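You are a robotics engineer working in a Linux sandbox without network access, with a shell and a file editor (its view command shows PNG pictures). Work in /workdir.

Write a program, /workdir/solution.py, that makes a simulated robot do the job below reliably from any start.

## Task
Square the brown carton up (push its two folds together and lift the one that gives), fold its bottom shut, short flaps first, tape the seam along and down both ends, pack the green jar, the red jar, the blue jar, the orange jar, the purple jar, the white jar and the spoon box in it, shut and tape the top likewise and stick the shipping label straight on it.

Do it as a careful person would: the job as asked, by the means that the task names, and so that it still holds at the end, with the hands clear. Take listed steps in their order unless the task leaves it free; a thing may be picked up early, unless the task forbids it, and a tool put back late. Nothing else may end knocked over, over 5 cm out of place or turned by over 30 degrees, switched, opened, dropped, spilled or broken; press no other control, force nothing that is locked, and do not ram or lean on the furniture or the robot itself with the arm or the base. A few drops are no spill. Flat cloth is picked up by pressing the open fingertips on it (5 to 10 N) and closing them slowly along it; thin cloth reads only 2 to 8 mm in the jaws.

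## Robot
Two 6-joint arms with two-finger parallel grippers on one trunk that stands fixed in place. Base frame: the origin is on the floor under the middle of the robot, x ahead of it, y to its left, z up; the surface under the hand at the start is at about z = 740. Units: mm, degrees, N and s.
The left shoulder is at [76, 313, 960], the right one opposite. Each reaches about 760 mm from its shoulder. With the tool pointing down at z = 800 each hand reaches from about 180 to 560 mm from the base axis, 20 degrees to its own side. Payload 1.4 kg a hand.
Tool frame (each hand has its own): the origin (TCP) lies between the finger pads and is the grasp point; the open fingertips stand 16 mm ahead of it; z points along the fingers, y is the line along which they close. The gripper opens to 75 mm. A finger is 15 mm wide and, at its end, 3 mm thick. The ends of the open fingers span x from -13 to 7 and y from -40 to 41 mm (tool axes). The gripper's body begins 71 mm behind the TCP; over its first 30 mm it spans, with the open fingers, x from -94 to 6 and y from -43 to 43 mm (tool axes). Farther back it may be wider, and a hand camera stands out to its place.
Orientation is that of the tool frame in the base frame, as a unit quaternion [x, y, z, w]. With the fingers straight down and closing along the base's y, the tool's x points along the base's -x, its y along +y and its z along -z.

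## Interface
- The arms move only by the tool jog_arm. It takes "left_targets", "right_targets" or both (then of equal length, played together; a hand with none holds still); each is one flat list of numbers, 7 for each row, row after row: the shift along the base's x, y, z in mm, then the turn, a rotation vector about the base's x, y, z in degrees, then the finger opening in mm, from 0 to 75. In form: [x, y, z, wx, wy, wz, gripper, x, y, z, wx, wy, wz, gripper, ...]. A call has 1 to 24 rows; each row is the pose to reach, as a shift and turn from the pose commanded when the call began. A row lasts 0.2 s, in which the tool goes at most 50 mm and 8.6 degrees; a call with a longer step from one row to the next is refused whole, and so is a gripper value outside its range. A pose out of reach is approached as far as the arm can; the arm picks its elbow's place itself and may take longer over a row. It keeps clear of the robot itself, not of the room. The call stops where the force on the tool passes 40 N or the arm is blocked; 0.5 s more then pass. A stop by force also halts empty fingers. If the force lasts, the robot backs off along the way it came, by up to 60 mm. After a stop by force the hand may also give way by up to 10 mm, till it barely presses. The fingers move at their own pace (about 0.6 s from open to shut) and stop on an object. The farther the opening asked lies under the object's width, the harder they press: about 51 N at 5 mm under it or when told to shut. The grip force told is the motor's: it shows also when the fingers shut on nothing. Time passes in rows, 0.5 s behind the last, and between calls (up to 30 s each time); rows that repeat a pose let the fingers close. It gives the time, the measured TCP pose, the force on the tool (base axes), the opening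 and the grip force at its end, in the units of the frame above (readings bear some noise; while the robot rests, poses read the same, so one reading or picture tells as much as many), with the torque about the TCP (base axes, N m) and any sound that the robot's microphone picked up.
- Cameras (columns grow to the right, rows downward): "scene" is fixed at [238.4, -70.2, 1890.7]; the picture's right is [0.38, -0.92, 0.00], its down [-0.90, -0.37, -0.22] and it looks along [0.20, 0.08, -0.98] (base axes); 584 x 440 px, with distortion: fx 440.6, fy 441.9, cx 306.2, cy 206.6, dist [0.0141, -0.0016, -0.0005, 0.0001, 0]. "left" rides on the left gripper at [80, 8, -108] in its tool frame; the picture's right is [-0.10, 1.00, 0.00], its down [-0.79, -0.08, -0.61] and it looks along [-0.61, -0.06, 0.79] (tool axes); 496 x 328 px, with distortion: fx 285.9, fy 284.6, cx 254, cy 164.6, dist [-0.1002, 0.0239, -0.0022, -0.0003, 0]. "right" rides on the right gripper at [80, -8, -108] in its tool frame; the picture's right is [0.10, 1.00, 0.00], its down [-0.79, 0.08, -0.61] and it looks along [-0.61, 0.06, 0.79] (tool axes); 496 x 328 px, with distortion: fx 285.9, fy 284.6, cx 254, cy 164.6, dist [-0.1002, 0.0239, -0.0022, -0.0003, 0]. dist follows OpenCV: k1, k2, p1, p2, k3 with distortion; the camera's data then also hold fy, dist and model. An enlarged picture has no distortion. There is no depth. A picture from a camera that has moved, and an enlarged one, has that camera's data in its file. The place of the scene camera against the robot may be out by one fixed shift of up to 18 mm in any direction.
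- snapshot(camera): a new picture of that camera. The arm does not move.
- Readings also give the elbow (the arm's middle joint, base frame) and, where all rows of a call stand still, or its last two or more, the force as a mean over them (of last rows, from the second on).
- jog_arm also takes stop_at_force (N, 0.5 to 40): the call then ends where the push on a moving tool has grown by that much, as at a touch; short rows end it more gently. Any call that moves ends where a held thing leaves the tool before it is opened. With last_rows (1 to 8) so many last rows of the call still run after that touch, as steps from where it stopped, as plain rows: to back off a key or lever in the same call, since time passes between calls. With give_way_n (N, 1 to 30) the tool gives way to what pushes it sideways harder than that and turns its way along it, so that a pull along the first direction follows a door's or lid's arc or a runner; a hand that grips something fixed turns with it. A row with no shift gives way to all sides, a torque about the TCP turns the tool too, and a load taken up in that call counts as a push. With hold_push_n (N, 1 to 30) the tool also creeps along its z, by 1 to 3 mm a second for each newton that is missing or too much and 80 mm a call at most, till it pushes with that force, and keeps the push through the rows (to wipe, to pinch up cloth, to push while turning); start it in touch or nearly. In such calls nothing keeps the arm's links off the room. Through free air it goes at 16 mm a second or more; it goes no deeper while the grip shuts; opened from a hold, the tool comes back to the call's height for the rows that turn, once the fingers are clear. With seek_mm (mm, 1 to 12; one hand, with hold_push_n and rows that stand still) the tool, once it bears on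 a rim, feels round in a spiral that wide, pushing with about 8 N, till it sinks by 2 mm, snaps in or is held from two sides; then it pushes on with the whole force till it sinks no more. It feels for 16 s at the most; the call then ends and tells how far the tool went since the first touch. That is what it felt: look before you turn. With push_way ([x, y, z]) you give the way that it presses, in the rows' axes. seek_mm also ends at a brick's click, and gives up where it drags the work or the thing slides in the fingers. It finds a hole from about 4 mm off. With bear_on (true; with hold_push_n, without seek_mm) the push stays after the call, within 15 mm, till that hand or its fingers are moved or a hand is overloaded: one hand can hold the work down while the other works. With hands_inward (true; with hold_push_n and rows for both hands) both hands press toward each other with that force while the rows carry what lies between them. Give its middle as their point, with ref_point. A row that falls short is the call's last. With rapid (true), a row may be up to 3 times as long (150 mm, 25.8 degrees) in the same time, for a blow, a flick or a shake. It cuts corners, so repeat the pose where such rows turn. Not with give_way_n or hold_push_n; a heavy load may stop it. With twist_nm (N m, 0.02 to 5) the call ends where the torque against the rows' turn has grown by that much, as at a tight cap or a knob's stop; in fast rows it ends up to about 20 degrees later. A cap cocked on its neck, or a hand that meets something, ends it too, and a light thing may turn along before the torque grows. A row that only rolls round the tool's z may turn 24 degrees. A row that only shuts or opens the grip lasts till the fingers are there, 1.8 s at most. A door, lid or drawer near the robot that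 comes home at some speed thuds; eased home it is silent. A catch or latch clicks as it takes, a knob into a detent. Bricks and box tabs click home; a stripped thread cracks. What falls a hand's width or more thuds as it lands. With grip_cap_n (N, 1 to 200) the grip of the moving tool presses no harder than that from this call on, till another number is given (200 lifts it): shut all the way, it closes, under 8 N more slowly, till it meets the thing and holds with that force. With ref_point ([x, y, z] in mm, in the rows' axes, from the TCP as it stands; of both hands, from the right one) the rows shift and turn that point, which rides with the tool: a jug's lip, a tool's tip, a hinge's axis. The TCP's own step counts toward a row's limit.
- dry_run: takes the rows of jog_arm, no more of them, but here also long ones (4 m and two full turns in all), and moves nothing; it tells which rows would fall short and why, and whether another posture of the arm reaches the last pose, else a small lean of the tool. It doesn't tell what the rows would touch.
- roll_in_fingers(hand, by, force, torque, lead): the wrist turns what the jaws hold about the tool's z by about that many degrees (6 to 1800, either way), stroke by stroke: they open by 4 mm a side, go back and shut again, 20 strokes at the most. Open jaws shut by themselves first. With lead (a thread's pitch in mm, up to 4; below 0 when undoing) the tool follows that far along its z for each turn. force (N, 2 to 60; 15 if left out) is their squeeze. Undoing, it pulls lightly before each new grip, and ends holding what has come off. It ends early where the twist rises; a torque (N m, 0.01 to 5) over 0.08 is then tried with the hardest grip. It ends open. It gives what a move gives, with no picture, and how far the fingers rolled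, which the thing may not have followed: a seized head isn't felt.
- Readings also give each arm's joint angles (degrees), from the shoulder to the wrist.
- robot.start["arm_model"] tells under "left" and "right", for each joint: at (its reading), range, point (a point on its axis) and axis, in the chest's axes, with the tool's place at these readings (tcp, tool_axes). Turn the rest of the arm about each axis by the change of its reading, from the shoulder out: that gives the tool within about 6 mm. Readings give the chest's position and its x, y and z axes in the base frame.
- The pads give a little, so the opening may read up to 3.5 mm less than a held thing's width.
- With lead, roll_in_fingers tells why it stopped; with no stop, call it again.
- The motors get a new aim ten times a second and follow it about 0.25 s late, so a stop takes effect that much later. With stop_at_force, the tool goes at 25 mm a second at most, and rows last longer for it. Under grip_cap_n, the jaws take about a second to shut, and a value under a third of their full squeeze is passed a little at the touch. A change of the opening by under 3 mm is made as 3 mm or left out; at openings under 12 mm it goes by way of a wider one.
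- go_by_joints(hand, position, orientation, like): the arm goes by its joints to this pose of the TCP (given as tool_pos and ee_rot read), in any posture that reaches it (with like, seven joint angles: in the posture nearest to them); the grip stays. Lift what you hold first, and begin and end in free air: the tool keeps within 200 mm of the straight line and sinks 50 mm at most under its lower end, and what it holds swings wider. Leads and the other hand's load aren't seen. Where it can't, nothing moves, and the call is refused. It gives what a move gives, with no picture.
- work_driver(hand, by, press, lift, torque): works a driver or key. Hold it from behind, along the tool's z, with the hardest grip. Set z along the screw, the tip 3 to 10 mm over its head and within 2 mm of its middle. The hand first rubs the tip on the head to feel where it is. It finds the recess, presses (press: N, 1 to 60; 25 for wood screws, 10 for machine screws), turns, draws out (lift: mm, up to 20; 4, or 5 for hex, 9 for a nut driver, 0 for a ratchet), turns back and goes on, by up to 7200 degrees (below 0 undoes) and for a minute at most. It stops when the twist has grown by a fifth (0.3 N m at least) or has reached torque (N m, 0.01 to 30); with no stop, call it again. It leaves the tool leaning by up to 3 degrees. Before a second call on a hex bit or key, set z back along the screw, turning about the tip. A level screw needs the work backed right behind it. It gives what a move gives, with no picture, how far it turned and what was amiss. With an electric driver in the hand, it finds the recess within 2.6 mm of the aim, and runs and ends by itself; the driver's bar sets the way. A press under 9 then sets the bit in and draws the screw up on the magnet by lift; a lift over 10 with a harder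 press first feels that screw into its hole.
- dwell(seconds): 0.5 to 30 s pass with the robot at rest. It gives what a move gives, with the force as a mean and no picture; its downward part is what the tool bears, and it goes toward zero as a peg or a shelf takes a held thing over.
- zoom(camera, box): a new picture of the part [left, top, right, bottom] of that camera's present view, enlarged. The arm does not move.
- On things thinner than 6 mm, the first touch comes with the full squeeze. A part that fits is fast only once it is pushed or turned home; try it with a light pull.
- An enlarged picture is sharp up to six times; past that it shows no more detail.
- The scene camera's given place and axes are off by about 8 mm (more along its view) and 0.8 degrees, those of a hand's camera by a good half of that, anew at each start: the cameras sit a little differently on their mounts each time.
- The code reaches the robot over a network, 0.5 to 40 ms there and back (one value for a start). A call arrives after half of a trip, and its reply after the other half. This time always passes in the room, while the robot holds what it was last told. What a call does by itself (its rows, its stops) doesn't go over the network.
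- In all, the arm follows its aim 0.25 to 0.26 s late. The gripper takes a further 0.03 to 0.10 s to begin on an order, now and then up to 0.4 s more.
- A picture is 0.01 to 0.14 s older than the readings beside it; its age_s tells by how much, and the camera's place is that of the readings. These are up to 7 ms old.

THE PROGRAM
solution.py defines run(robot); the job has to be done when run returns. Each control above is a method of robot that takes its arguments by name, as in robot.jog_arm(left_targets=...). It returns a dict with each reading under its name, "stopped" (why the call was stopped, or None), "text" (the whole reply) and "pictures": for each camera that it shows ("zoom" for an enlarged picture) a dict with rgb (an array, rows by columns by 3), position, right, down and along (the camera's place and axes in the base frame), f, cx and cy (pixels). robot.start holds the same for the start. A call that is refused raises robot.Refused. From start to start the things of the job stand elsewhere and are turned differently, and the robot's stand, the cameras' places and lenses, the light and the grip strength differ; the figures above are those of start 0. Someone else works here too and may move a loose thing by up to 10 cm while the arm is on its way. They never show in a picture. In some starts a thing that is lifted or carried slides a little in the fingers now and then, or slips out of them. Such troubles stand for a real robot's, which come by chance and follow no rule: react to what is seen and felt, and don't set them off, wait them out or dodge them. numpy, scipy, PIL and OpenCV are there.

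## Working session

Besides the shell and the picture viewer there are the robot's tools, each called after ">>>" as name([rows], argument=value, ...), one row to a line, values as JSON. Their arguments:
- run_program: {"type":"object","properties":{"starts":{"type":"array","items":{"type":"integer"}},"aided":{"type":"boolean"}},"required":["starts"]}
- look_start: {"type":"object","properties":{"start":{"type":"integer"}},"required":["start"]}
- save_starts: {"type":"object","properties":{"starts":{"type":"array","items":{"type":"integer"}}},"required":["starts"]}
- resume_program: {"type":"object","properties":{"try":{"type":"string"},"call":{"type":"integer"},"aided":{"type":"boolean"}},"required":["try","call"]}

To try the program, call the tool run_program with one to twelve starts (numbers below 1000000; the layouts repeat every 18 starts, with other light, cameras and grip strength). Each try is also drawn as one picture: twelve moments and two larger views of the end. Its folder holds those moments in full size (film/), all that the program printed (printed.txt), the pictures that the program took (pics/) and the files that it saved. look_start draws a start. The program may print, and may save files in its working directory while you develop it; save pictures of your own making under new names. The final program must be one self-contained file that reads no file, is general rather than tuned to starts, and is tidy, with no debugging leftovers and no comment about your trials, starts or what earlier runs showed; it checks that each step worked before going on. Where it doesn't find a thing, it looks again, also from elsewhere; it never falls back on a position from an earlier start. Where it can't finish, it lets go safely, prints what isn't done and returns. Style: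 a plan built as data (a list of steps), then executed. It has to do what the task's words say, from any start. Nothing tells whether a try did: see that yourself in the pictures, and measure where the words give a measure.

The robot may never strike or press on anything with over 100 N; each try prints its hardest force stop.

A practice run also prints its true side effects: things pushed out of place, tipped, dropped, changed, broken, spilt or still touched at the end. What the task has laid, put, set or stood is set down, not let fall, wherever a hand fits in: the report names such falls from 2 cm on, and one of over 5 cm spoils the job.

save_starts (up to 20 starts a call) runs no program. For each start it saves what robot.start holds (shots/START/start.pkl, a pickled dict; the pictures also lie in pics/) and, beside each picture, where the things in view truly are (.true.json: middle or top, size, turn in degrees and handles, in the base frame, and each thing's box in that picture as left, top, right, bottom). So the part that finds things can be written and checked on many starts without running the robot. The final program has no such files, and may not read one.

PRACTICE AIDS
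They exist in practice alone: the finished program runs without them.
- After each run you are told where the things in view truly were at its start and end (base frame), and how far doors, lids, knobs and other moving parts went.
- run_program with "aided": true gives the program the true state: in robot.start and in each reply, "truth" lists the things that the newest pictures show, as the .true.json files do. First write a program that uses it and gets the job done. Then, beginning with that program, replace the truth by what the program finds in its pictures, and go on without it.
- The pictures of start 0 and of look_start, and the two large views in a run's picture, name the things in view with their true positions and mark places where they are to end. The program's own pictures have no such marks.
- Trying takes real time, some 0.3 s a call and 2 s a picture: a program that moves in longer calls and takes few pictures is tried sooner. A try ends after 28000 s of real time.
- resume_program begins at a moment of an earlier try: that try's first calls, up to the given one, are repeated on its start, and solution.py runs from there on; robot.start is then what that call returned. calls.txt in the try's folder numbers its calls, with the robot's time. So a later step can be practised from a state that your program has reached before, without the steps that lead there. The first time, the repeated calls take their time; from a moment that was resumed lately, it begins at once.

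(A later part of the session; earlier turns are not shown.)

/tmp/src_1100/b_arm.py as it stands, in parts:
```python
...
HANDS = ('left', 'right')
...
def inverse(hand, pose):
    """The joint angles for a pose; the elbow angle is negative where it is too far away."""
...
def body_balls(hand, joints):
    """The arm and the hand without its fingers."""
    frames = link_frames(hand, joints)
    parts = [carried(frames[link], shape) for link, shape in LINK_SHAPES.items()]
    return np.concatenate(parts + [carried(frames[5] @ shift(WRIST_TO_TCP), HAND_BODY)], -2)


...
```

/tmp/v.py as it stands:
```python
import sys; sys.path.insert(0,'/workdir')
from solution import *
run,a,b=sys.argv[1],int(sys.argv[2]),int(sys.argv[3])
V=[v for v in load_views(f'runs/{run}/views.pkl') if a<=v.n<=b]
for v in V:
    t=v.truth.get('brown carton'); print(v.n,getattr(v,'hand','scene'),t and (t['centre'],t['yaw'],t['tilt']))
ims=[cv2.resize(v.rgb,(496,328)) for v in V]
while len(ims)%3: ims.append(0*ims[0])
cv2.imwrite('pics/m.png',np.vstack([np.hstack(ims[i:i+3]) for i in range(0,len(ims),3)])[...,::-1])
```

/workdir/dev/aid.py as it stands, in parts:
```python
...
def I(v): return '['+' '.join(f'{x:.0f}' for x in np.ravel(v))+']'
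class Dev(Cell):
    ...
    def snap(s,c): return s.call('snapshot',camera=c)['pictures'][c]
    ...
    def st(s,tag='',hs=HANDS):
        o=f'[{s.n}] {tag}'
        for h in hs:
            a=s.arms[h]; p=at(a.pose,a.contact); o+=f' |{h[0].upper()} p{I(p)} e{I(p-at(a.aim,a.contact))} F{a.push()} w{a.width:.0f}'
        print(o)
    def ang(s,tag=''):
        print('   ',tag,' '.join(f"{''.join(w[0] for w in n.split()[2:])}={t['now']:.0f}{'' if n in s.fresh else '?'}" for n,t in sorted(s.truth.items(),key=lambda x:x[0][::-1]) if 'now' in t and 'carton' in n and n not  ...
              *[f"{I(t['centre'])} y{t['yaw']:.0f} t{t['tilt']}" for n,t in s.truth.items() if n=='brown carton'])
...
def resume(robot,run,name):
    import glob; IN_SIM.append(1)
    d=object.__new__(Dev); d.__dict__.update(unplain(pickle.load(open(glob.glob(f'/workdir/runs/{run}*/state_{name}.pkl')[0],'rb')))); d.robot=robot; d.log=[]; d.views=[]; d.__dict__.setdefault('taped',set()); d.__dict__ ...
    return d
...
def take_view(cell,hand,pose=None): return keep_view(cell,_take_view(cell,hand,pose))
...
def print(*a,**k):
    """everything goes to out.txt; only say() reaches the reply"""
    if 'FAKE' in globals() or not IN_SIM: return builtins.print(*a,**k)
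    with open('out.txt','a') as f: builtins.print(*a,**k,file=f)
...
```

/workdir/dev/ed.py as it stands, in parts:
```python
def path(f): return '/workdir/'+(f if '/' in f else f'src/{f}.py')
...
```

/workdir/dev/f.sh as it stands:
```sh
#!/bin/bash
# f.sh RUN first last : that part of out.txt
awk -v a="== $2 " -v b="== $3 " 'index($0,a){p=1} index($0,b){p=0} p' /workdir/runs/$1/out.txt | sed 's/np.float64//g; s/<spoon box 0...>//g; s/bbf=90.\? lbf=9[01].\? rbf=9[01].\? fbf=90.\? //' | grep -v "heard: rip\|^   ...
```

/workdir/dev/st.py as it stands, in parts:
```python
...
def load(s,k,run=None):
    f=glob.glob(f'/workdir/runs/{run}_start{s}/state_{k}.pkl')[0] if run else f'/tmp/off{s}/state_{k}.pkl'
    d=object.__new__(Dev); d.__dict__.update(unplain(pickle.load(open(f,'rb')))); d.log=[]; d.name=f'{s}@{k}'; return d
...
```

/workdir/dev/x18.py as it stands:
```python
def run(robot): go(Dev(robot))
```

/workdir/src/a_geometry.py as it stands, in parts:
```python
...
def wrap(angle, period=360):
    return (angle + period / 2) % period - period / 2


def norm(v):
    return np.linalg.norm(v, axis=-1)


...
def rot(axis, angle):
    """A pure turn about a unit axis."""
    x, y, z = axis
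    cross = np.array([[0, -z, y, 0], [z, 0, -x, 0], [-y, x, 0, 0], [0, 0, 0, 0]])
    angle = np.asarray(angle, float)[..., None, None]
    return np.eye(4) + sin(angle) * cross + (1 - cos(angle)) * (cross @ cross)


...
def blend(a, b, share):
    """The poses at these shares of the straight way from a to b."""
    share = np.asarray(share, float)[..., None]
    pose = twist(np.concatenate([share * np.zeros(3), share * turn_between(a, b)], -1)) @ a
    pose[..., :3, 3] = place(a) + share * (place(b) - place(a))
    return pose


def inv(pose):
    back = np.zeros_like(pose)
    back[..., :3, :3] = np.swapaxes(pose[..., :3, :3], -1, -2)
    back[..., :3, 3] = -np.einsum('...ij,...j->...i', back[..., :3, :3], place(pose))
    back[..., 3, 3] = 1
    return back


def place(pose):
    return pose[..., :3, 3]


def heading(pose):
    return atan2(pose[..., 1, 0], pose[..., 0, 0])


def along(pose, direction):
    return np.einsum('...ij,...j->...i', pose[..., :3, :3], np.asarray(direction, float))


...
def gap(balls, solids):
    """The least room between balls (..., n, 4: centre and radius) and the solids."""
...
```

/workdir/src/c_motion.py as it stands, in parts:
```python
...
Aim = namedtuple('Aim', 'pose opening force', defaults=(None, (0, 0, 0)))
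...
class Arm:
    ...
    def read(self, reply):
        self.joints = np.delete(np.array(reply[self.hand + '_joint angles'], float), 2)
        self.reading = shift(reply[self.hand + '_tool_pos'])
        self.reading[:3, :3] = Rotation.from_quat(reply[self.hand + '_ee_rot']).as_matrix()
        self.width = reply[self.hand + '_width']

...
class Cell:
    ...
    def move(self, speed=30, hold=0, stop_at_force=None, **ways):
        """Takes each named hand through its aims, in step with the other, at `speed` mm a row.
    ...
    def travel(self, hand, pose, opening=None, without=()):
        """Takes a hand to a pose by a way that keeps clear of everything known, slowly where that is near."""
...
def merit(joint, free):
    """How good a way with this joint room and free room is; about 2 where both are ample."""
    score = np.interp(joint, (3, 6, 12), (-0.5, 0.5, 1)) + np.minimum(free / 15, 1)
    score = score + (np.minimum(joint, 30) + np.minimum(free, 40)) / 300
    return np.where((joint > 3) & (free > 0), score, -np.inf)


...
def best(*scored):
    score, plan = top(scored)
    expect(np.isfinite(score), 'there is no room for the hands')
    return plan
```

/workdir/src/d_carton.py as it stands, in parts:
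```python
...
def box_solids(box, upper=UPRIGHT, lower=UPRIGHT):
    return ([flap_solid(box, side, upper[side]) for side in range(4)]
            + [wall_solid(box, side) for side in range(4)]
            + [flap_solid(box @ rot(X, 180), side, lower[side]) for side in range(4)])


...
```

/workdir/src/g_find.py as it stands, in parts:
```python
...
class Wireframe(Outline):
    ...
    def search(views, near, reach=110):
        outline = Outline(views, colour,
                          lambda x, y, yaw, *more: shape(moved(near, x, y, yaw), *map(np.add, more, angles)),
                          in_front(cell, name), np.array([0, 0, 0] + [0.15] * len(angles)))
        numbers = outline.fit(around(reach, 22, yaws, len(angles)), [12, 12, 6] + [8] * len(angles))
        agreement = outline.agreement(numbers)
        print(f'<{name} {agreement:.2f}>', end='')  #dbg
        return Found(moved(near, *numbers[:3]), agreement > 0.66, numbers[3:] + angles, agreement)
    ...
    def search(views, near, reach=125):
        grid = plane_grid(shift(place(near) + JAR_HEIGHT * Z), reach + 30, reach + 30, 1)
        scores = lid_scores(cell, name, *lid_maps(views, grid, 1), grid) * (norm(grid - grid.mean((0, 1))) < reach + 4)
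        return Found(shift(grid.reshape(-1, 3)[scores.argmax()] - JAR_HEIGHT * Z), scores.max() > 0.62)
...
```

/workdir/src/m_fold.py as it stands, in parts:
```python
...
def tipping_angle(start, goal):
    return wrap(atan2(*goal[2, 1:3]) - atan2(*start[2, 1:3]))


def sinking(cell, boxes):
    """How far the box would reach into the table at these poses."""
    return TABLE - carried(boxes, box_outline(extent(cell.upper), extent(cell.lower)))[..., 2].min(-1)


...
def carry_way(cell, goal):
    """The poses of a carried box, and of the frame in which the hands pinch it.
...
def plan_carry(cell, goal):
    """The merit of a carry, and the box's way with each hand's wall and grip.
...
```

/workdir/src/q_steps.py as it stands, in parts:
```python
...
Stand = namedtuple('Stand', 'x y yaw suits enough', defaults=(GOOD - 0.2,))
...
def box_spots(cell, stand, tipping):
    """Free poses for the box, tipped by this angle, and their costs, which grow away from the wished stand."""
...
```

```bash
cd /workdir; for r in runs/06[234]*; do echo "$(basename $r): $(grep -h -A1 'squeezed(1,)\|squeezed(2, 3, 4)' $r/out.txt | sed 's/strayed 0 //; s/<[^>]*>//g' | awk '/squeezed\(1,\)/{match($0,/L p\[[^]]*\] e\[[^]]*\]/); l=substr($0,RSTART+3,RLENGTH-3); match($0,/R p\[[^]]*\] e\[[^]]*\]/); r=substr($0,RSTART+3,RLENGTH-3); printf "\n   L%s R%s", l, r} /squeezed\(2/{getline; match($0,/lw=[0-9]*/); a=substr($0,RSTART,RLENGTH); printf " -> %s %s", a, $NF}' | head -5)"; done 2>/dev/null | cut -c1-150
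```

```text
062_start1: 
   L[416 164 746] e[-1 -7 2] R[403 -192 752] e[3 9 3] -> lw=32 t0
062_start12: 
   L[337 156 746] e[3 -6 3] R[328 -194 751] e[5 6 2] -> lw=30 t0
062_start14: 
   L[504 159 747] e[1 -8 4] R[487 -194 751] e[0 8 2] -> lw=29 t0
062_start15: 
   L[430 58 748] e[5 -7 4] R[428 -313 750] e[-5 7 0] -> lw=2 t0
   L[430 56 748] e[5 -9 5] R[430 -310 749] e[-4 9 1] -> lw=2 t0
   L[432 19 774] e[7 -46 31] R[419 -259 768] e[-15 60 17] -> lw=2 t0
   L[434 14 780] e[9 -51 35] R[418 -258 766] e[-15 61 17] -> lw=2 t0
062_start16: 
   L[560 109 746] e[-3 -9 3] R[490 -237 752] e[1 8 3] -> lw=29 t0
062_start17: 
   L[322 180 747] e[2 -7 4] R[302 -176 751] e[3 6 2] -> lw=30 t0
062_start4: 
   L[344 141 749] e[9 -6 5] R[407 -201 750] e[-4 6 1] -> lw=30 t0
062_start6: 
   L[317 105 746] e[6 -6 2] R[325 -249 749] e[-7 6 -0] -> lw=30 t0
063_start19: 
   L[420 166 746] e[3 -7 3] R[467 -185 751] e[-1 8 2] -> lw=31 t0
063_start21: 
   L[338 313 746] e[-2 -5 2] R[311 -34 752] e[6 9 2] -> lw=2 t0
063_start22: 
   L[363 152 747] e[7 -6 4] R[431 -197 751] e[-5 6 1] -> lw=30 t0
063_start27: 
   L[389 253 747] e[6 -5 3] R[517 -79 751] e[-6 9 2] -> lw=30 t0
063_start28: 
   L[296 231 744] e[-2 -5 1] R[290 -126 752] e[4 8 3] -> lw=30 t0
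063_start29: 
   L[395 233 747] e[7 -5 3] R[510 -101 750] e[-5 8 0] -> lw=30 t1
063_start30: 
   L[340 152 746] e[7 -7 3] R[351 -199 753] e[1 9 4] -> lw=32 t0
063_start31: 
   L[351 279 746] e[-7 -6 3] R[344 -77 754] e[8 9 4] -> lw=30 t0
063_start32: 
   L[501 159 747] e[-0 -9 4] R[489 -193 751] e[1 10 2] -> lw=30 t0
063_start33: 
   L[435 58 747] e[8 -7 4] R[511 -289 749] e[-7 6 -1] -> lw=2 t0
   L[434 59 747] e[8 -7 5] R[513 -287 747] e[-5 8 -1] -> lw=2 t0
   L[434 58 748] e[7 -7 5] R[512 -287 751] e[-6 8 -0] -> lw=30 t0
064_start20: 
   L[465 236 745] e[-5 -7 2] R[388 -118 753] e[8 8 4] -> lw=30 t0
064_start23: 
   L[465 57 748] e[5 -9 4] R[445 -295 749] e[-4 8 -0] -> lw=2 t11
   L[465 59 746] e[6 -8 4] R[444 -294 748] e[-5 9 -0] -> lw=2 t10
   L[463 59 746] e[3 -8 3] R[446 -294 751] e[-3 9 0] -> lw=30 t1
064_start24: 
   L[317 103 746] e[6 -6 3] R[328 -252 752] e[-6 5 2] -> lw=30 t0
064_start25: 
   L[343 74 769] e[-0 -44 26] R[313 -198 768] e[7 53 19] -> lw=2 t0
   L[343 73 770] e[-0 -45 28] R[313 -197 766] e[6 55 19] -> lw=2 t0
   L[342 73 771] e[-1 -45 28] R[313 -198 770] e[7 54 19] -> lw=2 t0
   L[342 72 772] e[-0 -46 28] R[313 -197 767] e[7 54 18] -> lw=2 t0
064_start26: 
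   L[359 165 747] e[-3 -7 3] R[323 -190 752] e[5 7 3] -> lw=31 t0
064_start34: 
   L[569 106 747] e[-6 -12 3] R[492 -233 753] e[3 11 4] -> lw=29 t0
064_start35: 
   L[323 178 747] e[2 -6 4] R[302 -178 751] e[3 7 2] -> lw=29 t0
064_start36: 
   L[420 50 747] e[6 -8 3] R[432 -300 751] e[-7 8 1] -> lw=28 t0
064_start39: 
   L[297 319 745] e[-2 -5 2] R[310 -35 753] e[7 9 4] -> lw=3 t0
   L[296 294 745] e[0 -5 2] R[311 -60 750] e[4 9 2] -> lw=17 t7
   L[300 285 746] e[-2 -6 2] R[302 -70 754] e[7 9 3] -> lw=3 t0
   L[303 269 748] e[-3 -5 3] R[304 -86 752] e[5 9 2] -> lw=16 t5
064_start51: 
   L[435 53 748] e[7 -10 5] R[511 -291 749] e[-6 6 -1] -> lw=2 t11
   L[436 53 749] e[9 -10 6] R[514 -290 747] e[-3 7 -1] -> lw=2 t11
   L[436 54 748] e[8 -10 4] R[510 -291 750] e[-7 6 -1] -> lw=30 t0
```

```bash
cd /workdir; cat dev/v.py; ls runs/064_start34/pics | sed -n '/^44[0-9]/p;/^45[0-9]/p' | grep png; python3 dev/v.py 064_start34:438:452
```

```text
import sys; sys.path.insert(0,'/workdir')
from solution import *
ims=[]
for spec in sys.argv[1:]:
    run,a,b=spec.split(':')
    for v in load_views(f'runs/{run}/views.pkl'):
        if int(a)<=v.n<=int(b):
            im=cv2.resize(v.rgb,(496,328)); im=np.uint8(np.clip(im*min(2,235/np.percentile(im,99)),0,255))
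            cv2.putText(im,f'{run[4:]} {v.n} {getattr(v,"hand","scene")}',(4,14),0,0.5,(255,255,0)); ims.append(im)
while len(ims)%3: ims.append(0*ims[0])
cv2.imwrite('pics/m.png',np.vstack([np.hstack(ims[i:i+3]) for i in range(0,len(ims),3)])[...,::-1])
452_scene.png
454_zoom.png
456_zoom.png
458_scene.png
```

```bash
cd /workdir; cat > /tmp/carr.py <<'E'
import re,sys,glob
for f in sorted(glob.glob(f'/workdir/runs/{sys.argv[1]}*/out.txt')):
    L=open(f).read().replace('np.float64','').split('\n'); step=''
    for i,l in enumerate(L):
        m=re.search(r'== (\d+) ',l)
        if m: step=m.group(1)
        if re.search(r'carry \[',l) and step in sys.argv[2].split(','):
            o=f.split('/')[-2][4:]+' s'+step+' '+re.search(r'carry (\[[^]]*\] \[[^]]*\])',l).group(1)
            k=[j for j in range(i+1,min(i+8,len(L))) if ' carried |' in L[j]][:2]
            for j in k:
                es=re.findall(r'e\[([^]]*)\] F\[([^]]*)\]',L[j])
                lw=re.search(r'lw=(\d+)',L[j+1]); t=re.search(r'(y-?\d+ t\d+)',L[j+1])
                o+=' | '+' '.join(f'[{e}]{sum(float(x)**2 for x in F.split())**.5:.0f}' for e,F in es)+f' lw{lw and lw.group(1)} {t and t.group(1)}'
            if k:
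                nx=L[k[-1]+2]; m=re.search(r'(y-?\d+ t\d+)',nx); o+=' > '+(m.group(1) if m else '?')
            print(o)
E
python3 /tmp/carr.py 064 4,7
```

```text
start20 s4 [440 20 860] [90] | [0 -4 3]3 [-2 7 6]2 lw104 y-96 t49 | [-1 -4 6]4 [-5 9 12]4 lw106 y-97 t45 > y-95 t0
start20 s4 [360 20 860] [82] | [1 -7 3]4 [3 4 3]3 lw104 y-103 t43 | [-0 -6 4]6 [2 6 6]2 lw109 y-102 t25 > y-101 t0
start20 s4 [400 20 818] [90] | [-1 -3 3]3 [-1 3 2]3 lw90 y-91 t0 | [-1 -3 3]4 [0 3 4]5 lw90 y-90 t0 > y-90 t0
start20 s4 [440 20 861] [90] | [0 -3 2]4 [1 4 3]5 lw89 y-90 t79 | [0 -3 8]9 [2 4 6]7 lw90 y-89 t86 > y-90 t90
start20 s7 [400 40 818] [90] | [1 -4 1]4 [2 4 2]5 lw88 y-90 t161 | [-0 -4 2]5 [-1 4 5]7 lw88 y-91 t162 > y-91 t180
start20 s7 [440 40 789] [90] | [1 -4 3]3 [-1 2 2]4 lw88 y-92 t45 | [-1 -5 14]10 [-1 4 15]9 lw88 y-92 t41 > y-87 t90
start23 s4 [400 -20 860] [90] | [0 -3 2]3 [0 3 2]4 lw88 y-90 t78 | [0 -2 6]7 [-1 4 6]5 lw90 y-90 t87 > y-90 t90
start23 s7 [460 -60 860] [114] | [-4 -1 -0]9 [3 5 5]7 lw88 y-67 t90 | [-4 -1 -0]9 [3 4 5]8 lw88 y-67 t90 > y-66 t90
start23 s7 [400 0 818] [90] | [0 -2 0]3 [-0 5 2]5 lw88 y-90 t170 | [-3 -2 7]5 [-3 4 6]7 lw88 y-91 t174 > y-92 t180
start23 s7 [400 -20 789] [90] | [2 -4 1]4 [-0 2 1]6 lw88 y-92 t101 | [1 -4 1]4 [-1 2 4]7 lw88 y-92 t90 > y-92 t90
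start24 s4 [400 -20 860] [98] | [2 -1 -0]5 [-1 4 6]8 lw90 y-83 t81 | [1 -2 4]4 [-1 4 6]8 lw92 y-83 t88 > y-83 t90
start24 s7 [400 -20 860] [90] | [-1 -1 3]10 [-3 5 2]4 lw89 y-90 t89 | [-0 -1 4]8 [-3 5 3]8 lw89 y-90 t90 > y-90 t90
start24 s7 [400 -20 818] [90] | [1 -3 3]5 [0 2 4]6 lw89 y-91 t173 | [0 -2 5]8 [-2 4 12]8 lw89 y-90 t180 > y-90 t180
start24 s7 [400 -20 789] [98] | [3 -4 3]5 [0 5 6]6 lw89 y-83 t91 | [-2 -3 5]6 [-6 4 14]11 lw89 y-83 t90 > y-83 t90
start25 s4 [400 0 818] [90] | [-2 -3 3]5 [-2 3 5]7 lw90 y-91 t1 | [-1 -4 7]7 [-2 3 6]10 lw90 y-91 t0 > y-91 t0
start25 s4 [360 -20 860] [90] | [2 -4 5]7 [1 2 2]4 lw89 y-91 t88 | [-1 -4 6]5 [-1 3 4]4 lw89 y-90 t90 > y-90 t90
start25 s7 [400 -20 860] [90] | [-2 -3 3]6 [-3 5 3]10 lw89 y-90 t90 | [-1 -3 4]8 [-4 5 3]8 lw89 y-91 t90 > y-90 t90
start25 s7 [400 -20 819] [90] | [0 -2 3]5 [0 5 3]5 lw89 y-90 t172 | [-2 -2 8]7 [-3 5 7]5 lw89 y-90 t173 > y-91 t180
start25 s7 [400 -20 789] [98] | [1 -2 2]4 [-5 9 11]3 lw89 y-85 t90 | [-4 -2 12]11 [-8 7 16]9 lw89 y-86 t90 > y-86 t90
start26 s4 [380 20 818] [90] | [-1 -2 2]6 [-2 3 4]5 lw90 y-91 t0 | [-2 -2 2]7 [-1 2 4]6 lw90 y-90 t0 > y-90 t0
start26 s4 [380 -40 860] [90] | [-1 -0 0]5 [0 5 2]4 lw90 y-90 t78 | [-1 -1 6]8 [-1 4 5]6 lw92 y-91 t86 > y-91 t90
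start26 s7 [400 0 860] [90] | [-1 -2 2]7 [-2 5 1]5 lw90 y-90 t89 | [-1 -3 3]9 [-3 4 1]8 lw90 y-90 t90 > y-90 t90
start26 s7 [400 0 818] [90] | [1 -2 1]5 [-0 3 1]3 lw90 y-90 t169 | [-2 -3 10]8 [-3 2 9]9 lw90 y-90 t170 > y-91 t180
start26 s7 [360 -20 789] [90] | [2 -3 1]6 [1 2 1]5 lw90 y-91 t94 | [-1 -2 2]6 [-2 4 8]7 lw90 y-91 t90 > y-91 t90
start34 s4 [440 -20 860] [90] | [-0 -5 4]4 [1 1 0]5 lw88 y-89 t90 | [-1 -5 4]4 [-1 1 2]6 lw88 y-89 t90 > y-89 t90
start34 s7 [400 0 819] [90] | [1 -11 11]4 [5 15 10]2 lw89 y-64 t157 | [1 -12 11]1 [1 15 11]1 lw89 y-66 t157 > ?
start35 s4 [380 0 818] [90] | [-0 -2 4]6 [-1 3 3]4 lw89 y-89 t0 | [0 -2 4]7 [-1 3 3]4 lw89 y-89 t0 > y-89 t0
start35 s4 [380 20 860] [90] | [-1 -4 3]3 [0 1 -0]4 lw89 y-90 t82 | [-1 -4 5]4 [-0 1 3]6 lw88 y-89 t90 > y-89 t90
start35 s7 [400 0 861] [90] | [-2 -3 2]5 [-3 4 1]8 lw88 y-89 t90 | [-1 -3 3]7 [-2 4 3]10 lw88 y-89 t90 > y-89 t90
start35 s7 [400 0 819] [90] | [1 -3 2]4 [1 2 2]4 lw88 y-90 t161 | [-1 -2 4]6 [-5 5 12]9 lw88 y-90 t162 > y-89 t180
start35 s7 [400 0 819] [90] | [0 -3 4]6 [-1 3 3]5 lw88 y-89 t180 | [1 -3 4]6 [-2 3 4]5 lw88 y-89 t180 > y-89 t180
start35 s7 [400 0 789] [98] | [2 -3 1]4 [-1 4 2]5 lw88 y-84 t92 | [1 -3 2]4 [-1 4 3]5 lw88 y-84 t90 > y-84 t90
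start36 s4 [400 -20 860] [98] | [2 -1 2]7 [-0 6 4]5 lw88 y-81 t98 | [-0 -2 6]5 [-2 5 6]7 lw87 y-81 t94 > y-81 t90
start36 s7 [400 0 860] [90] | [-1 -3 2]3 [-3 5 2]8 lw87 y-89 t90 | [-1 -3 4]4 [-3 5 3]10 lw87 y-89 t90 > y-89 t90
start36 s7 [400 0 818] [90] | [1 -3 2]2 [0 3 4]5 lw87 y-89 t165 | [-1 -4 9]6 [-2 3 10]9 lw87 y-89 t166 > y-94 t180
start36 s7 [420 -40 789] [90] | [1 -6 5]4 [2 4 4]4 lw87 y-93 t89 | [-3 -7 17]9 [-4 3 12]9 lw87 y-92 t90 > y-92 t90
start51 s4 [400 -80 818] [90] | [0 -5 1]9 [-3 1 1]10 lw87 y-90 t1 | [-1 -4 4]4 [-3 1 0]8 lw87 y-90 t0 > y-89 t0
start51 s4 [400 -100 860] [90] | [-0 -4 0]4 [-0 2 0]4 lw89 y-90 t77 | [-1 -6 3]3 [-0 7 6]4 lw71 y-78 t90 > y-78 t90
start51 s7 [440 -120 861] [106]
start51 s7 [440 -120 861] [106]
start51 s7 [420 -100 861] [106] | [-3 -2 -2]6 [2 3 3]6 lw88 y-75 t91 | [-1 -4 -0]6 [3 4 5]11 lw88 y-77 t91 > y-76 t90
start51 s7 [420 -60 818] [98] | [-0 -4 0]6 [-0 2 1]5 lw88 y-81 t168 | [-2 -5 2]5 [-0 3 3]7 lw88 y-81 t179 > y-80 t180
start51 s7 [420 -60 789] [98] | [1 -4 -1]5 [-1 3 1]6 lw88 y-81 t91 | [2 -6 0]5 [-0 2 0]7 lw88 y-82 t90 > y-81 t90
```

```bash
cd /workdir; python3 dev/v.py 064_start34:436:452; ls runs/064_start34/pics | head -5;  ls runs/064_start34/film
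```

```text
000_left.json
000_left.png
000_right.json
000_right.png
000_scene.json
00_0s.png
01_99s.png
02_275s.png
03_443s.png
04_540s.png
05_663s.png
06_774s.png
07_916s.png
08_1068s.png
09_1219s.png
10_1374s.png
11_1529s.png
```

View /workdir/pics/m.png

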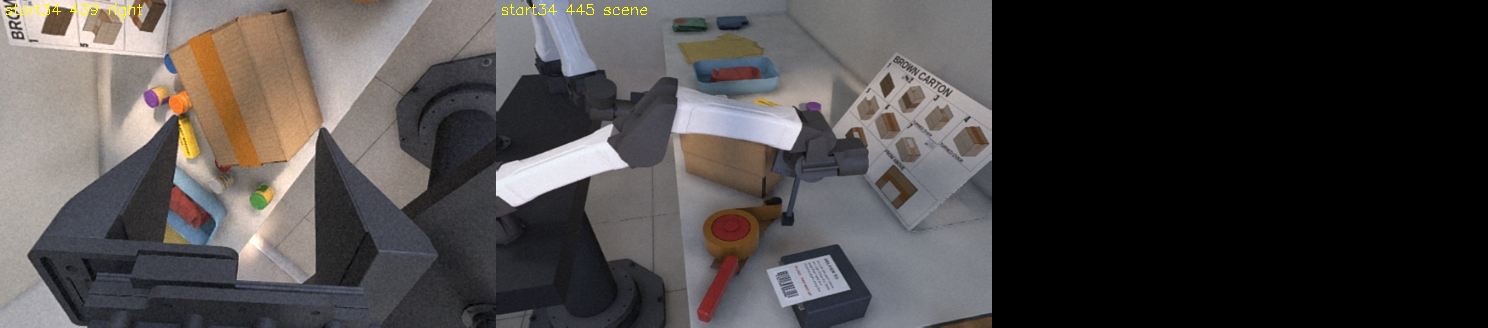

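```bash
cd /workdir; ls runs/064_start34/pics | grep png | sed -n '/^4[3-6][0-9]/p' | tr '\n' ' '; W=220 dev/f.sh 064_start34 6 7 | tail -8; cat dev/mont.py; python3 dev/mont.py 3 1 runs/064_start34/film/06_774s.png runs/064_start34/film/07_916s.png runs/064_start34/pics/452_scene.png
```

```text
433_scene.png 452_scene.png 454_zoom.png 456_zoom.png 458_scene.png 462_scene.png 467_right.png [414] ['heard: snap']
[415] 19 roller [121 -2 -46] e [64] axis [2 100 -1] F [-3.1 -0.5 -1.9] L [  0.9  -1.3 -14.5] gun [2 -7 -0][2 -7 -1] box err [-5 0 0] yaw -1.3 t 90
[417] 20 roller [162 -5 -37] e [66] axis [-0 100 -2] F [-0.3  0.3 -0.5] L [ -0.7  -1.2 -13.9] gun [3 -3 -0][4 -3 -0] box err [-5 0 0] yaw -1.3 t 90
[421] 21 roller [166 -5 27] e [66] axis [-0 100 -2] F [-0.8 -1.4 -3.1] L [0.3 0.2 0.5] gun [4 -3 -0][4 -3 -1] box err [-5 0 0] yaw -1.3 t 90
[426] held carried [-0 1 -1][1 1 -2] w 21.8
[428] down |R p[411 -413 754] e[2 1 4] F[ 0.9  1.1 -3.1] w22
<box 0.46 skew 1>seen [90 90 90 90]   box [504 -65 860] [138] err [2 -1 0] yaw -1.0     lw=89? rw=89 [454 -118 861] y-41 t90
tape shows [100. 100.]
import sys,glob
from PIL import Image, ImageDraw, ImageEnhance
import numpy as np
def mont(files,out,cols=3,scale=1.0,gain=True):
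    ims=[Image.open(f).convert('RGB') for f in files]
    w=int(max(i.width for i in ims)*scale);h=int(max(i.height for i in ims)*scale)
    rows=(len(ims)+cols-1)//cols
    W=Image.new('RGB',(w*min(cols,len(ims)),h*rows))
    for k,(f,i) in enumerate(zip(files,ims)):
        if gain:
            a=np.asarray(i).astype(float); g=min(2.0,235/max(60,np.percentile(a,99))); i=Image.fromarray(np.clip(a*max(g,1),0,255).astype('uint8'))
        i=i.resize((int(i.width*scale),int(i.height*scale)),Image.LANCZOS)
        ImageDraw.Draw(i).text((3,3),f.split('/')[-1][:-4],fill=(255,255,0))
        W.paste(i,(w*(k%cols),h*(k//cols)))
    W.save(out)
if __name__=='__main__':
    cols=int(sys.argv[1]);scale=float(sys.argv[2])
    mont(sys.argv[3:],'/workdir/pics/m.png',cols,scale)
```

View /workdir/pics/m.png

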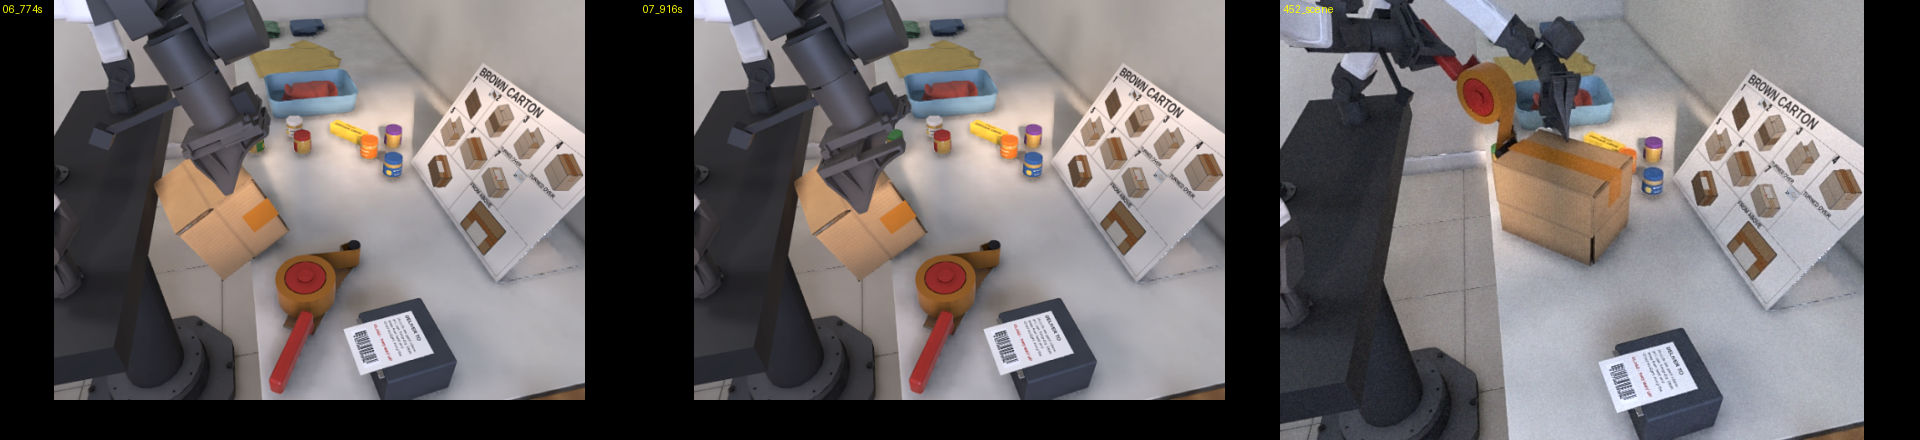

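```bash
cd /workdir; ls -t dev/*.py | head -40 | tr '\n' ' '; echo; ls runs | sed -n '/^03[5-9]/p;/^04[0-2]/p' | tr '\n' ' '; for r in runs/03[6-9]* runs/040*; do echo "## $r"; head -c 900 $r/printed.txt; grep -n -i "hug\|tumble" $r/solution.py | head -4; done 2>/dev/null | cut -c1-200; cat dev/st.py
```

```text
dev/final.py dev/off.py dev/aid.py dev/st.py dev/events.py dev/v.py dev/boxfit.py dev/ed.py dev/x19.py dev/t52.py dev/t51.py dev/t49.py dev/t50.py dev/t48.py dev/t47.py dev/x18.py dev/t46.py dev/x17.py dev/t45.py dev/t44.py dev/t43.py dev/replay.py dev/x16.py dev/t42.py dev/t41.py dev/t40.py dev/t36.py dev/t39.py dev/t38.py dev/t37.py dev/x15.py dev/fake.py dev/t35.py dev/t34.py dev/old.py dev/x0.py dev/f_draft.py dev/t33.py dev/x14.py dev/t32.py 
035_start6 036_start6 037_start6 038_start6 039_start6 040_start6 041_start6 042_start6 ## runs/036_start6
{'name': 'shipping label', 'centre': [483.0, -465.0, 815.0], 'size': [76.0, 114.0, 0.0], 'yaw': -90.0, 'tilt': 0, 'foot_top_z': [814.0, 816.0]}
766:HUG, HUG_OPENING = 7, 60
776:def hug_end(hand, way):
781:def hug_options(cell, hand, way, upper, lower, offset):
783:    end = hug_end(hand, way)
## runs/037_start6
[0, -45, 30, -90]
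at [483.0, -465.0, 815.0] -90.0 0 [814.0, 816.0]  model [483 -465 815] [-0.11, 0.23, -0.54] 23.8
shut [490.0, -472.0, 830.0] -94.0 20 [815.0, 844.0]  model [489 -468 830] [-1.32, 0.68, 3.43] 0.2
[mark pinch: call 216 t=363]
pull [471.0, -469.0, 830.0] -94.0 21 [815.0, 846.0]  model [470 -465 831] [0.69, 0.34, -1.1] 0.2
up [436.0, -460.0, 860.0] -95.0 40 [818.0, 901.0]  model [443 -465 886] [1.16, -0.13, -0.46] 0.2
[mark label: call 224 t=369]
766:HUG, HUG_OPENING = 7, 60
776:def hug_end(hand, way):
781:def hug_options(cell, hand, way, upper, lower, offset):
783:    end = hug_end(hand, way)
## runs/038_start6
[20, -30, 40, -90] [13 41 15 33]
[210] ['stopped in row 2 (right hand): the force on the tool passed its limit at 54 N (the readings are from after the stop); the commanded pose is now the me']
Traceback (most recent call last):
  File "solution.py", line 1066, in run
    d.grip('right',0); show('shut')
    ~~~~~~^^^^^^^^^^^
  File "solution.py", line 461, in grip
    self.move(hold=3, **{hand: Aim(None, opening, arm.force)})
    ~~~~~~~~~^^^^^^^^^^^^^^^^^^^^^^^^^^^^^^^^^^^^^^^^^^^^^^^^^
  File "solution.py", line 411, in move
    return self.play(rows + rows[-1:] * hold, stop_at_force)
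           ~~~~~~~~~^^^^^^^^^^^^^^^^^^^^^^^^^^^^^^^^^^^^^^^^
  File "solution.py", line 4766:HUG, HUG_OPENING = 7, 60
776:def hug_end(hand, way):
781:def hug_options(cell, hand, way, upper, lower, offset):
783:    end = hug_end(hand, way)
## runs/039_start6
[20, -30, 40, -90] [14 53 14 36]
shut [487.0, -465.0, 827.0] [-352 205 -82] -90.0 0 [815.0, 839.0]  [0.67, -0.67, 0.26] 0.2
up [437.0, -464.0, 889.0] [-315 239 -20] -96.0 51 [843.0, 934.0]  [0.39, -0.01, -0.72] 0.2
over [347.0, -93.0, 962.0] [7 35 52] 39.0 53 [916.0, 1007.0]  [-0.62, 0.06, 0.06] 0.2
[mark label: call 219 t=376]
touch [343.0, -85.0, 945.0] [15 32 36] 44.0 41 [908.0, 982.0]  [0.38, -0.01, 0.41] 0.2
laid [350.0, -91.0, 921.0] [6 31 12] 45.0 0 [909.0, 934.0]  [0.51, -0.62, 3.52] 0.2
[mark lay: call 225 t=383]
open [351.0, -91.0, 918.0] [6 31 8] 45.0 0 [909.0, 928.0]  [0.09, -0.48, 0.76] 8.2
out [366.0, -112.0, 920.0] [-20 35 10] 51.0 0 [909.0, 932.0]  [0.29, 0.03, -0.24] 8.2
away [395.0, -164.0, 909.0] [-77 53 -0] 69.0 1 [909.0, 910.0]  [-2.04, 0.93, -0.67] 8.2
[mark away: call 234 t=391]
766:HUG, HUG_OPENING = 7, 60
776:def hug_end(hand, way):
781:def hug_options(cell, hand, way, upper, lower, offset):
783:    end = hug_end(hand, way)
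## runs/040_start6
[(np.float64(2.19), array([ 0.5, -0.5, -0.7]), array([-0. , -0.7, -0.7])), (np.float64(2.18), array([-0. ,  0.8, -0.6]), array([ 0.5,  0.6, -0.6]))]
[212] carried |L p[317 30 903] e[3 -1 2] F[ 3.3 -4.3  0.7] w0 |R p[442 -157 903] e[-4 2 -0] F[-3.5  3.8  1.3] w0
     lw=90? rw=90 bbf=90 lbf=91? rbf=90 fbf=90 [316 -107 878] y-56 t90
[214] carried |L p[387 74 903] e[1 -2 2] F[-0.2 -4.7  1.1] w0 |R p[386 -152 905] e[-1 4 2] F[ 1.3  6.5 -0.8] w0
     lw=90? rw=90 bbf=90 lbf=91? rbf=90 fbf=90 [309 -39 880] y-90 t90
[216] carried |L p[388 73 886] e[2 -3 2] F[-0.3 -6.3 -0.3] w0 |R p[384 -153 887] e[-2 3 2] F[ 3.9 10.1 -4.6] w0
     lw=90? rw=90 bbf=90 lbf=91? rbf=90 fbf=90 [308 -39 863] y-90 t90
   box off [-0 1 0] 0.0 90
[(np.float64(2.18), array([ 0.5, -0.7, -0.6]), array([-0.2, -0.7, -0.7])), (np.float64(2.18), array([ 0.5,  0.7, -0.6]), array([-0.2,  0.7, -0.7]))]
[223] carried |L p[370 74 8758:HUG = 7
781:def hug_end(hand, way):
786:def hug_options(cell, hand, boxes, pinches):
788:    end = hug_end(hand, boxes)
"""load(start,step) -> offline cell; draw(cells) -> pics/m.png"""
import sys,glob,pickle,time; sys.path.insert(0,'/workdir')
from solution import *
import solution as S
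def load(s,k,run=None):
    f=glob.glob(f'/workdir/runs/{run}_start{s}/state_{k}.pkl')[0] if run else f'/tmp/off{s}/state_{k}.pkl'
    d=object.__new__(Dev); d.__dict__.update(unplain(pickle.load(open(f,'rb')))); d.log=[]; d.name=f'{s}@{k}'; return d
def px(p): return np.int32(np.stack([(620-p[...,1])/2.6,(900-p[...,0])/2.6],-1))
def plot(d,marks=(),boxes=()):
    im=np.full((320,470,3),255,'uint8'); cv2.rectangle(im,tuple(px(d.table[0]).tolist()),tuple(px(d.table[1]).tolist()),(225,225,225),-1)
    col={'carton':(60,120,170),GUN:(0,0,220),FEEDER:(90,70,60),'board':(200,200,160),'clutter':(220,170,120),'robot':(120,120,120),'green jar':(0,160,0),'red jar':(0,0,200),'blue jar':(220,80,0),'orange jar':(0,140,255),'purple jar':(160,0,130),'white jar':(170,170,170),SPOON_BOX:(0,210,230)}
    for n,ss in d.things.items():
        for s in ss:
            if n in col:
                c=corners(s); c=c[c[:,2]>700] if n=='board' else c
                cv2.polylines(im,[cv2.convexHull(px(c))],True,col[n],1+(n in ITEMS))
    for b in BASE.values(): cv2.circle(im,tuple(px(b).tolist()),4,(0,0,0),-1)
    for B in boxes: cv2.polylines(im,[cv2.convexHull(px(carried(B,box_outline(45,45))))],True,(0,160,0),1)
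    for p,yaw,c in marks:
        a=px(np.asarray(p,float)); b=px(np.asarray(p,float)[:2]+12*vec(cos(yaw),sin(yaw))); cv2.line(im,tuple(a.tolist()),tuple(b.tolist()),c,1)
    cv2.putText(im,d.name,(5,20),0,0.6,(0,0,0),2); return im
def draw(ims,cols=3):
    ims=list(ims)+[np.full_like(ims[0],255)]*(-len(ims)%cols)
    cv2.imwrite('/workdir/pics/m.png',np.vstack([np.hstack(ims[i:i+cols]) for i in range(0,len(ims),cols)]))
```

```bash
cd /workdir; cat dev/b.sh; dev/b.sh dev/x18.py; cat > /tmp/t1.py <<'E'
import sys; sys.path.insert(0,'/workdir/dev')
from st import *
def check(d,goal):
    sc,(way,sides,grips)=plan_carry(d,goal); boxes,pinches=carry_way(d,goal); tip=tipping_angle(d.box,goal)
    print('score',round(sc,2),[grips[h].merit.round(2) for h in HANDS],'tip',tip)
    for h in HANDS:
        n=grips[h].number; print(h,'spin',n//6*10,'tilt',(-56,-46,-32,32,46,56)[n%6])
        for sw in(-15,0,15,30,45,60):
            row=[]
            for s in np.linspace(0,4,17):
                i=min(int(s),3); f=s-i
                B=blend(boxes[1+i],boxes[2+i],f); T=blend(grips[h].way[2+i],grips[h].way[3+i],f); P=inv(boxes[1])@pinches[1]
                Bs=B@P@rot(X,sw*np.sign(tip))@inv(P)
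                g=gap(body_balls(h,inverse(h,T)),box_solids(Bs,d.upper,d.lower))
                row.append(g if h else 0)
            print('  swing',sw,I(row))
    print('table clearance')
    for sw in(-30,-15,0,15,30,45,60):
        row=[]
        for s in np.linspace(0,4,17):
            i=min(int(s),3); f=s-i; B=blend(boxes[1+i],boxes[2+i],f); P=inv(boxes[1])@pinches[1]
            row.append(-sinking(d,B@P@rot(X,sw*np.sign(tip))@inv(P)))
        print('  swing',sw,I(row))
for s,k,g in((20,4,(440,20,90)),(34,7,(400,0,90))):
    d=load(s,k,'064')
    spots,c=box_spots(d,Stand(*g,None),90); goal=spots[np.argmin(norm(place(spots)[:,:2]-g[:2])+np.abs(wrap(heading(spots)-g[2],180)))]
    print(s,I(place(d.box)),I(heading(d.box)),'->',I(place(goal)),I(heading(goal))); check(d,goal)
E
python3 /tmp/t1.py
```

```text
#!/bin/bash
# b.sh experiment.py -> solution.py from src modules + aids + experiment
cd /workdir; cat src/[a-y]*.py dev/aid.py "$@" > solution.py; python3 -m py_compile solution.py
20 [407 -5 818] [92] -> [440 20 860] [90]
score 1.76 [np.float64(1.74), np.float64(1.81)] tip 90.0
left spin 240 tilt -32
  swing -15 [52 52 52 52 52 52 52 52 52 52 52 52 52 52 52 52 52]
  swing 0 [52 52 52 52 52 52 52 52 52 52 52 52 52 52 52 52 52]
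  swing 15 [52 52 52 52 52 52 52 52 52 52 52 52 52 52 52 52 52]
  swing 30 [52 52 52 52 52 52 52 52 52 52 52 52 52 52 52 52 52]
  swing 45 [52 52 52 52 52 52 52 52 52 52 52 52 52 52 52 52 52]
  swing 60 [52 52 52 52 52 52 52 52 52 52 52 52 52 52 52 52 52]
right spin 120 tilt 46
  swing -15 [32 32 32 32 32 32 32 32 32 32 32 32 32 32 32 32 32]
  swing 0 [32 32 32 32 32 32 32 32 32 32 32 32 32 32 32 32 32]
  swing 15 [32 32 32 32 32 32 32 32 32 32 32 32 32 32 32 32 32]
  swing 30 [32 32 32 32 32 32 32 32 32 32 32 32 32 32 32 32 32]
  swing 45 [32 32 32 32 32 32 32 32 32 32 32 32 32 32 32 32 32]
  swing 60 [32 32 32 32 32 32 32 32 32 32 32 32 32 32 32 32 32]
table clearance
  swing -30 [-22 -2 19 41 63 79 79 73 67 55 45 35 27 21 16 12 10]
  swing -15 [-9 13 37 53 55 49 44 40 37 29 23 17 13 11 11 11 14]
  swing 0 [10 12 14 17 21 18 17 17 18 14 11 10 10 13 17 22 29]
  swing 15 [-27 -23 -18 -11 -4 -3 -0 4 10 10 12 15 20 27 25 19 14]
  swing 30 [-56 -49 -40 -30 -18 -12 -5 3 13 18 24 27 20 15 12 11 10]
  swing 45 [-76 -64 -51 -37 -20 -10 1 14 28 22 17 13 10 10 12 15 19]
  swing 60 [-84 -68 -51 -32 -11 3 9 10 13 11 10 11 13 17 23 30 38]
34 [504 -65 860] [138] -> [400 0 819] [90]
score 1.17 [np.float64(2.16), np.float64(0.85)] tip 90.0
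left spin 160 tilt -46
  swing -15 [44 43 43 43 45 44 43 44 46 45 44 45 47 46 46 47 49]
  swing 0 [50 48 48 49 51 50 50 51 53 52 52 53 55 53 53 54 56]
  swing 15 [57 56 56 57 59 58 58 59 60 59 58 59 61 59 58 59 60]
  swing 30 [60 58 58 58 60 58 57 58 59 57 57 57 58 56 56 56 57]
  swing 45 [57 55 54 54 55 53 53 53 54 52 51 52 53 51 50 50 51]
  swing 60 [50 47 46 46 47 45 44 43 44 42 41 41 41 39 38 38 39]
right spin 210 tilt 56
  swing -15 [34 34 34 35 36 36 36 36 36 36 36 36 36 36 36 37 37]
  swing 0 [38 38 38 39 39 39 40 40 41 41 42 42 43 43 44 45 46]
  swing 15 [46 47 47 48 48 49 49 50 50 51 51 52 53 53 54 54 55]
  swing 30 [56 56 57 57 57 57 57 57 56 56 56 56 56 56 56 56 55]
  swing 45 [55 55 55 55 54 54 54 53 53 53 52 52 51 51 51 50 50]
  swing 60 [49 49 49 48 47 47 46 45 44 44 43 42 41 41 40 39 38]
table clearance
  swing -30 [9 17 26 38 51 55 52 44 37 28 20 15 11 4 -1 -4 -6]
  swing -15 [6 16 29 40 41 33 26 21 18 13 10 8 9 6 5 6 8]
  swing 0 [10 10 10 13 17 12 10 9 11 10 11 13 18 20 23 27 33]
  swing 15 [-18 -15 -11 -5 3 3 4 8 14 17 22 29 38 43 37 29 22]
  swing 30 [-36 -31 -22 -12 0 4 10 18 28 35 44 48 43 35 28 23 20]
  swing 45 [-45 -35 -22 -8 8 16 26 38 52 46 41 38 37 32 29 27 27]
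  swing 60 [-41 -27 -11 7 27 39 43 41 41 38 37 38 40 39 39 41 43]
```

```bash
cd /workdir; cat > dev/x20.py <<'E'
def carry_slow(cell, goal, squeeze=7):
    way, sides, grips = best(plan_carry(cell, goal))
    for hand in HANDS: cell.travel(hand, grips[hand].way[0], 0)
    aims = {hand: [Aim(pose, 0, -squeeze * along(box @ rot(Z, 90 * sides[hand]), X)) for pose, box in zip(grips[hand].way[1:], way)] for hand in HANDS}
    def rep(tag):
        cell.st(tag); take_view(cell,'left'); take_view(cell,'right'); cell.snap('scene'); cell.ang()
    cell.move(speed=12, **{hand: [Aim(aims[hand][0].pose), aims[hand][0]] for hand in HANDS}); rep('pinched')
    for k in range(1,7):
        cell.move(speed=18, **{hand: aims[hand][k] for hand in HANDS}); rep(f'way{k}')
def run(robot):
    t=robot.start['t']
    s,k,g=(20,4,(440,20,90)) if t<600 else (34,7,(400,0,90))
    d=resume(robot,f'064_start{s}',str(k))
    spots,c=box_spots(d,Stand(*g,None),90); goal=spots[np.argmin(norm(place(spots)[:,:2]-g[:2])+np.abs(wrap(heading(spots)-g[2],180)))]
    carry_slow(d,goal)
E
dev/b.sh dev/x20.py
```

```text
(no output)
```

>>> resume_program(try="064_start20", call=285, aided=true)

```text
start 20: the program ran to its end; ended at 484 s after 44 calls; force stops 0; side effects: parcel spoons broken; carton right is still touched; carton left is still touched; parcel spoons was dropped, not set down; picture: runs/065_start20/film.png
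truly, at the start (base frame, mm): brown carton middle [398.0, 134.0, 742.0], turned -88.0 degrees; green jar middle [424.0, 298.0, 768.0], turned 104.0 degrees; brown carton inside top [358.0, 132.0, 818.0], turned -88.0 degrees; red jar middle [516.0, 390.0, 768.0], turned -75.0 degrees; blue jar middle [651.0, 327.0, 768.0], turned 139.0 degrees; orange jar middle [404.0, 419.0, 768.0], turned -10.0 degrees; purple jar middle [297.0, 323.0, 768.0], turned -113.0 degrees; white jar middle [608.0, 102.0, 768.0], turned 173.0 degrees; spoon box middle [579.0, 218.0, 756.0], turned 125.0 degrees; shipping label middle [488.0, -379.0, 815.0], turned -89.0 degrees; brown carton back bottom flap middle [320.0, -19.0, 751.0], turned to 0.0 degrees (shut 90.0, open 0.0); brown carton back wall middle [404.0, -16.0, 751.0], turned to 178.0 degrees (shut 90.0, open 0.0); brown carton front bottom flap middle [314.0, 130.0, 742.0], turned to 0.0 degrees (shut 90.0, open 0.0); brown carton left bottom flap middle [317.0, 166.0, 748.0], turned to 0.0 degrees (shut 90.0, open 0.0); red baby shorts middle [434.0, 570.0, 768.0], its own corners (two of the hem, then the upper outer ends) [[416.0, 515.0, 745.0], [380.0, 586.0, 745.0], [438.0, 609.0, 745.0], [470.0, 614.0, 746.0]], the middle of its top edge [425.0, 647.0, 773.0], 33% lying open; brown carton left wall middle [397.0, 169.0, 748.0], turned to 2.0 degrees (shut 90.0, open 0.0)
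truly, at the end (base frame, mm): brown carton middle [395.0, 2.0, 817.0], turned -97.0 degrees; green jar middle [424.0, 298.0, 768.0], turned 104.0 degrees; brown carton inside top [418.0, 0.0, 900.0], turned -97.0 degrees; red jar middle [516.0, 390.0, 768.0], turned -75.0 degrees; blue jar middle [651.0, 327.0, 768.0], turned 139.0 degrees; orange jar middle [404.0, 419.0, 768.0], turned -10.0 degrees; purple jar middle [298.0, 323.0, 768.0], turned -113.0 degrees; white jar middle [608.0, 102.0, 768.0], turned 173.0 degrees; spoon box middle [282.0, 427.0, 756.0], turned -161.0 degrees; shipping label middle [488.0, -379.0, 815.0], turned -89.0 degrees; brown carton left wall middle [461.0, 127.0, 871.0], turned to 105.4 degrees (shut 90.0, open 0.0); brown carton left bottom flap middle [403.0, 134.0, 925.0], turned to -0.0 degrees (shut 90.0, open 0.0); brown carton right wall middle [434.0, -95.0, 872.0], turned to 105.4 degrees (shut 90.0, open 0.0); brown carton right bottom flap middle [376.0, -88.0, 926.0], turned to -0.0 degrees (shut 90.0, open 0.0); brown carton right top flap middle [492.0, -102.0, 817.0], turned to 0.3 degrees (shut 90.0, open 0.0); brown carton left top flap middle [519.0, 119.0, 817.0], turned to 1.2 degrees (shut 90.0, open 0.0)
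truly, parts that move: brown carton back bottom flap turns from 90 (shut) to 0 (open) degrees: 0 at the start, 0 to 0 on the way, 0 at the end; brown carton back wall turns from 90 (shut) to 0 (open) degrees: 178 at the start, 45 to 178 on the way, 79.3 at the end; brown carton front bottom flap turns from 90 (shut) to 0 (open) degrees: 0 at the start, 0 to 0.1 on the way, 0.1 at the end; brown carton left bottom flap turns from 90 (shut) to 0 (open) degrees: 0 at the start, 0 to 0 on the way, -0 at the end; brown carton left wall turns from 90 (shut) to 0 (open) degrees: 2 at the start, 2 to 135 on the way, 105.4 at the end; brown carton left top flap turns from 90 (shut) to 0 (open) degrees: 0 at the start, 0 to 6.8 on the way, 1.2 at the end; brown carton back top flap turns from 90 (shut) to 0 (open) degrees: 0 at the start, 0 to 0 on the way, 0 at the end; brown carton front top flap turns from 90 (shut) to 0 (open) degrees: 0 at the start, -0.1 to 0 on the way, 0 at the end
```

```bash
cd /workdir; cat runs/065_start20/out.txt | cut -c1-200; python3 dev/v.py 065_start20:0:999
```

```text
[288] pinched |L p[369 107 820] e[-3 -2 2] F[ 0.6 -6.  -0.1] w0 |R p[374 -117 820] e[-4 4 1] F[ 1.4  6.5 -1.2] w0
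     lw=90 rw=90 [402 -5 742] y-89 t0
[294] way1 |L p[369 107 829] e[-3 -3 0] F[-0.9 -3.2  1.3] w0 |R p[375 -117 829] e[-4 4 0] F[ 0.2  5.  -0.4] w0
     lw=90 rw=90 [402 -5 751] y-89 t0
[300] way2 |L p[379 112 895] e[-2 -4 3] F[-0.6 -1.7  1.4] w0 |R p[382 -110 895] e[-3 5 4] F[ 0.8  5.6 -1.4] w0
     lw=99 rw=99 [381 -1 795] y-91 t21
[306] way3 |L p[391 119 925] e[-2 -4 3] F[-0.1 -3.7  0.4] w0 |R p[394 -103 925] e[-2 6 4] F[-0.6  1.9  1.9] w0
     lw=101 rw=101 [360 4 829] y-93 t39
[312] way4 |L p[409 125 924] e[-1 -4 2] F[-0.6 -1.1  1.9] w0 |R p[409 -96 926] e[-3 6 5] F[0.1 2.6 1. ] w0
     lw=101 rw=101 [369 7 832] y-95 t44
[318] way5 |L p[429 132 923] e[0 -3 2] F[-0.4 -2.9  1. ] w0 |R p[428 -88 927] e[-1 7 6] F[-0.1  2.3  0.5] w0
     lw=103 rw=103 [379 10 837] y-96 t49
[324] way6 |L p[440 132 896] e[-0 -3 4] F[-0.2 -4.4 -0. ] w0 |R p[436 -88 904] e[-4 8 12] F[ 0.7  3.8 -2. ] w0
     lw=105 rw=105 [395 2 817] y-97 t43
```

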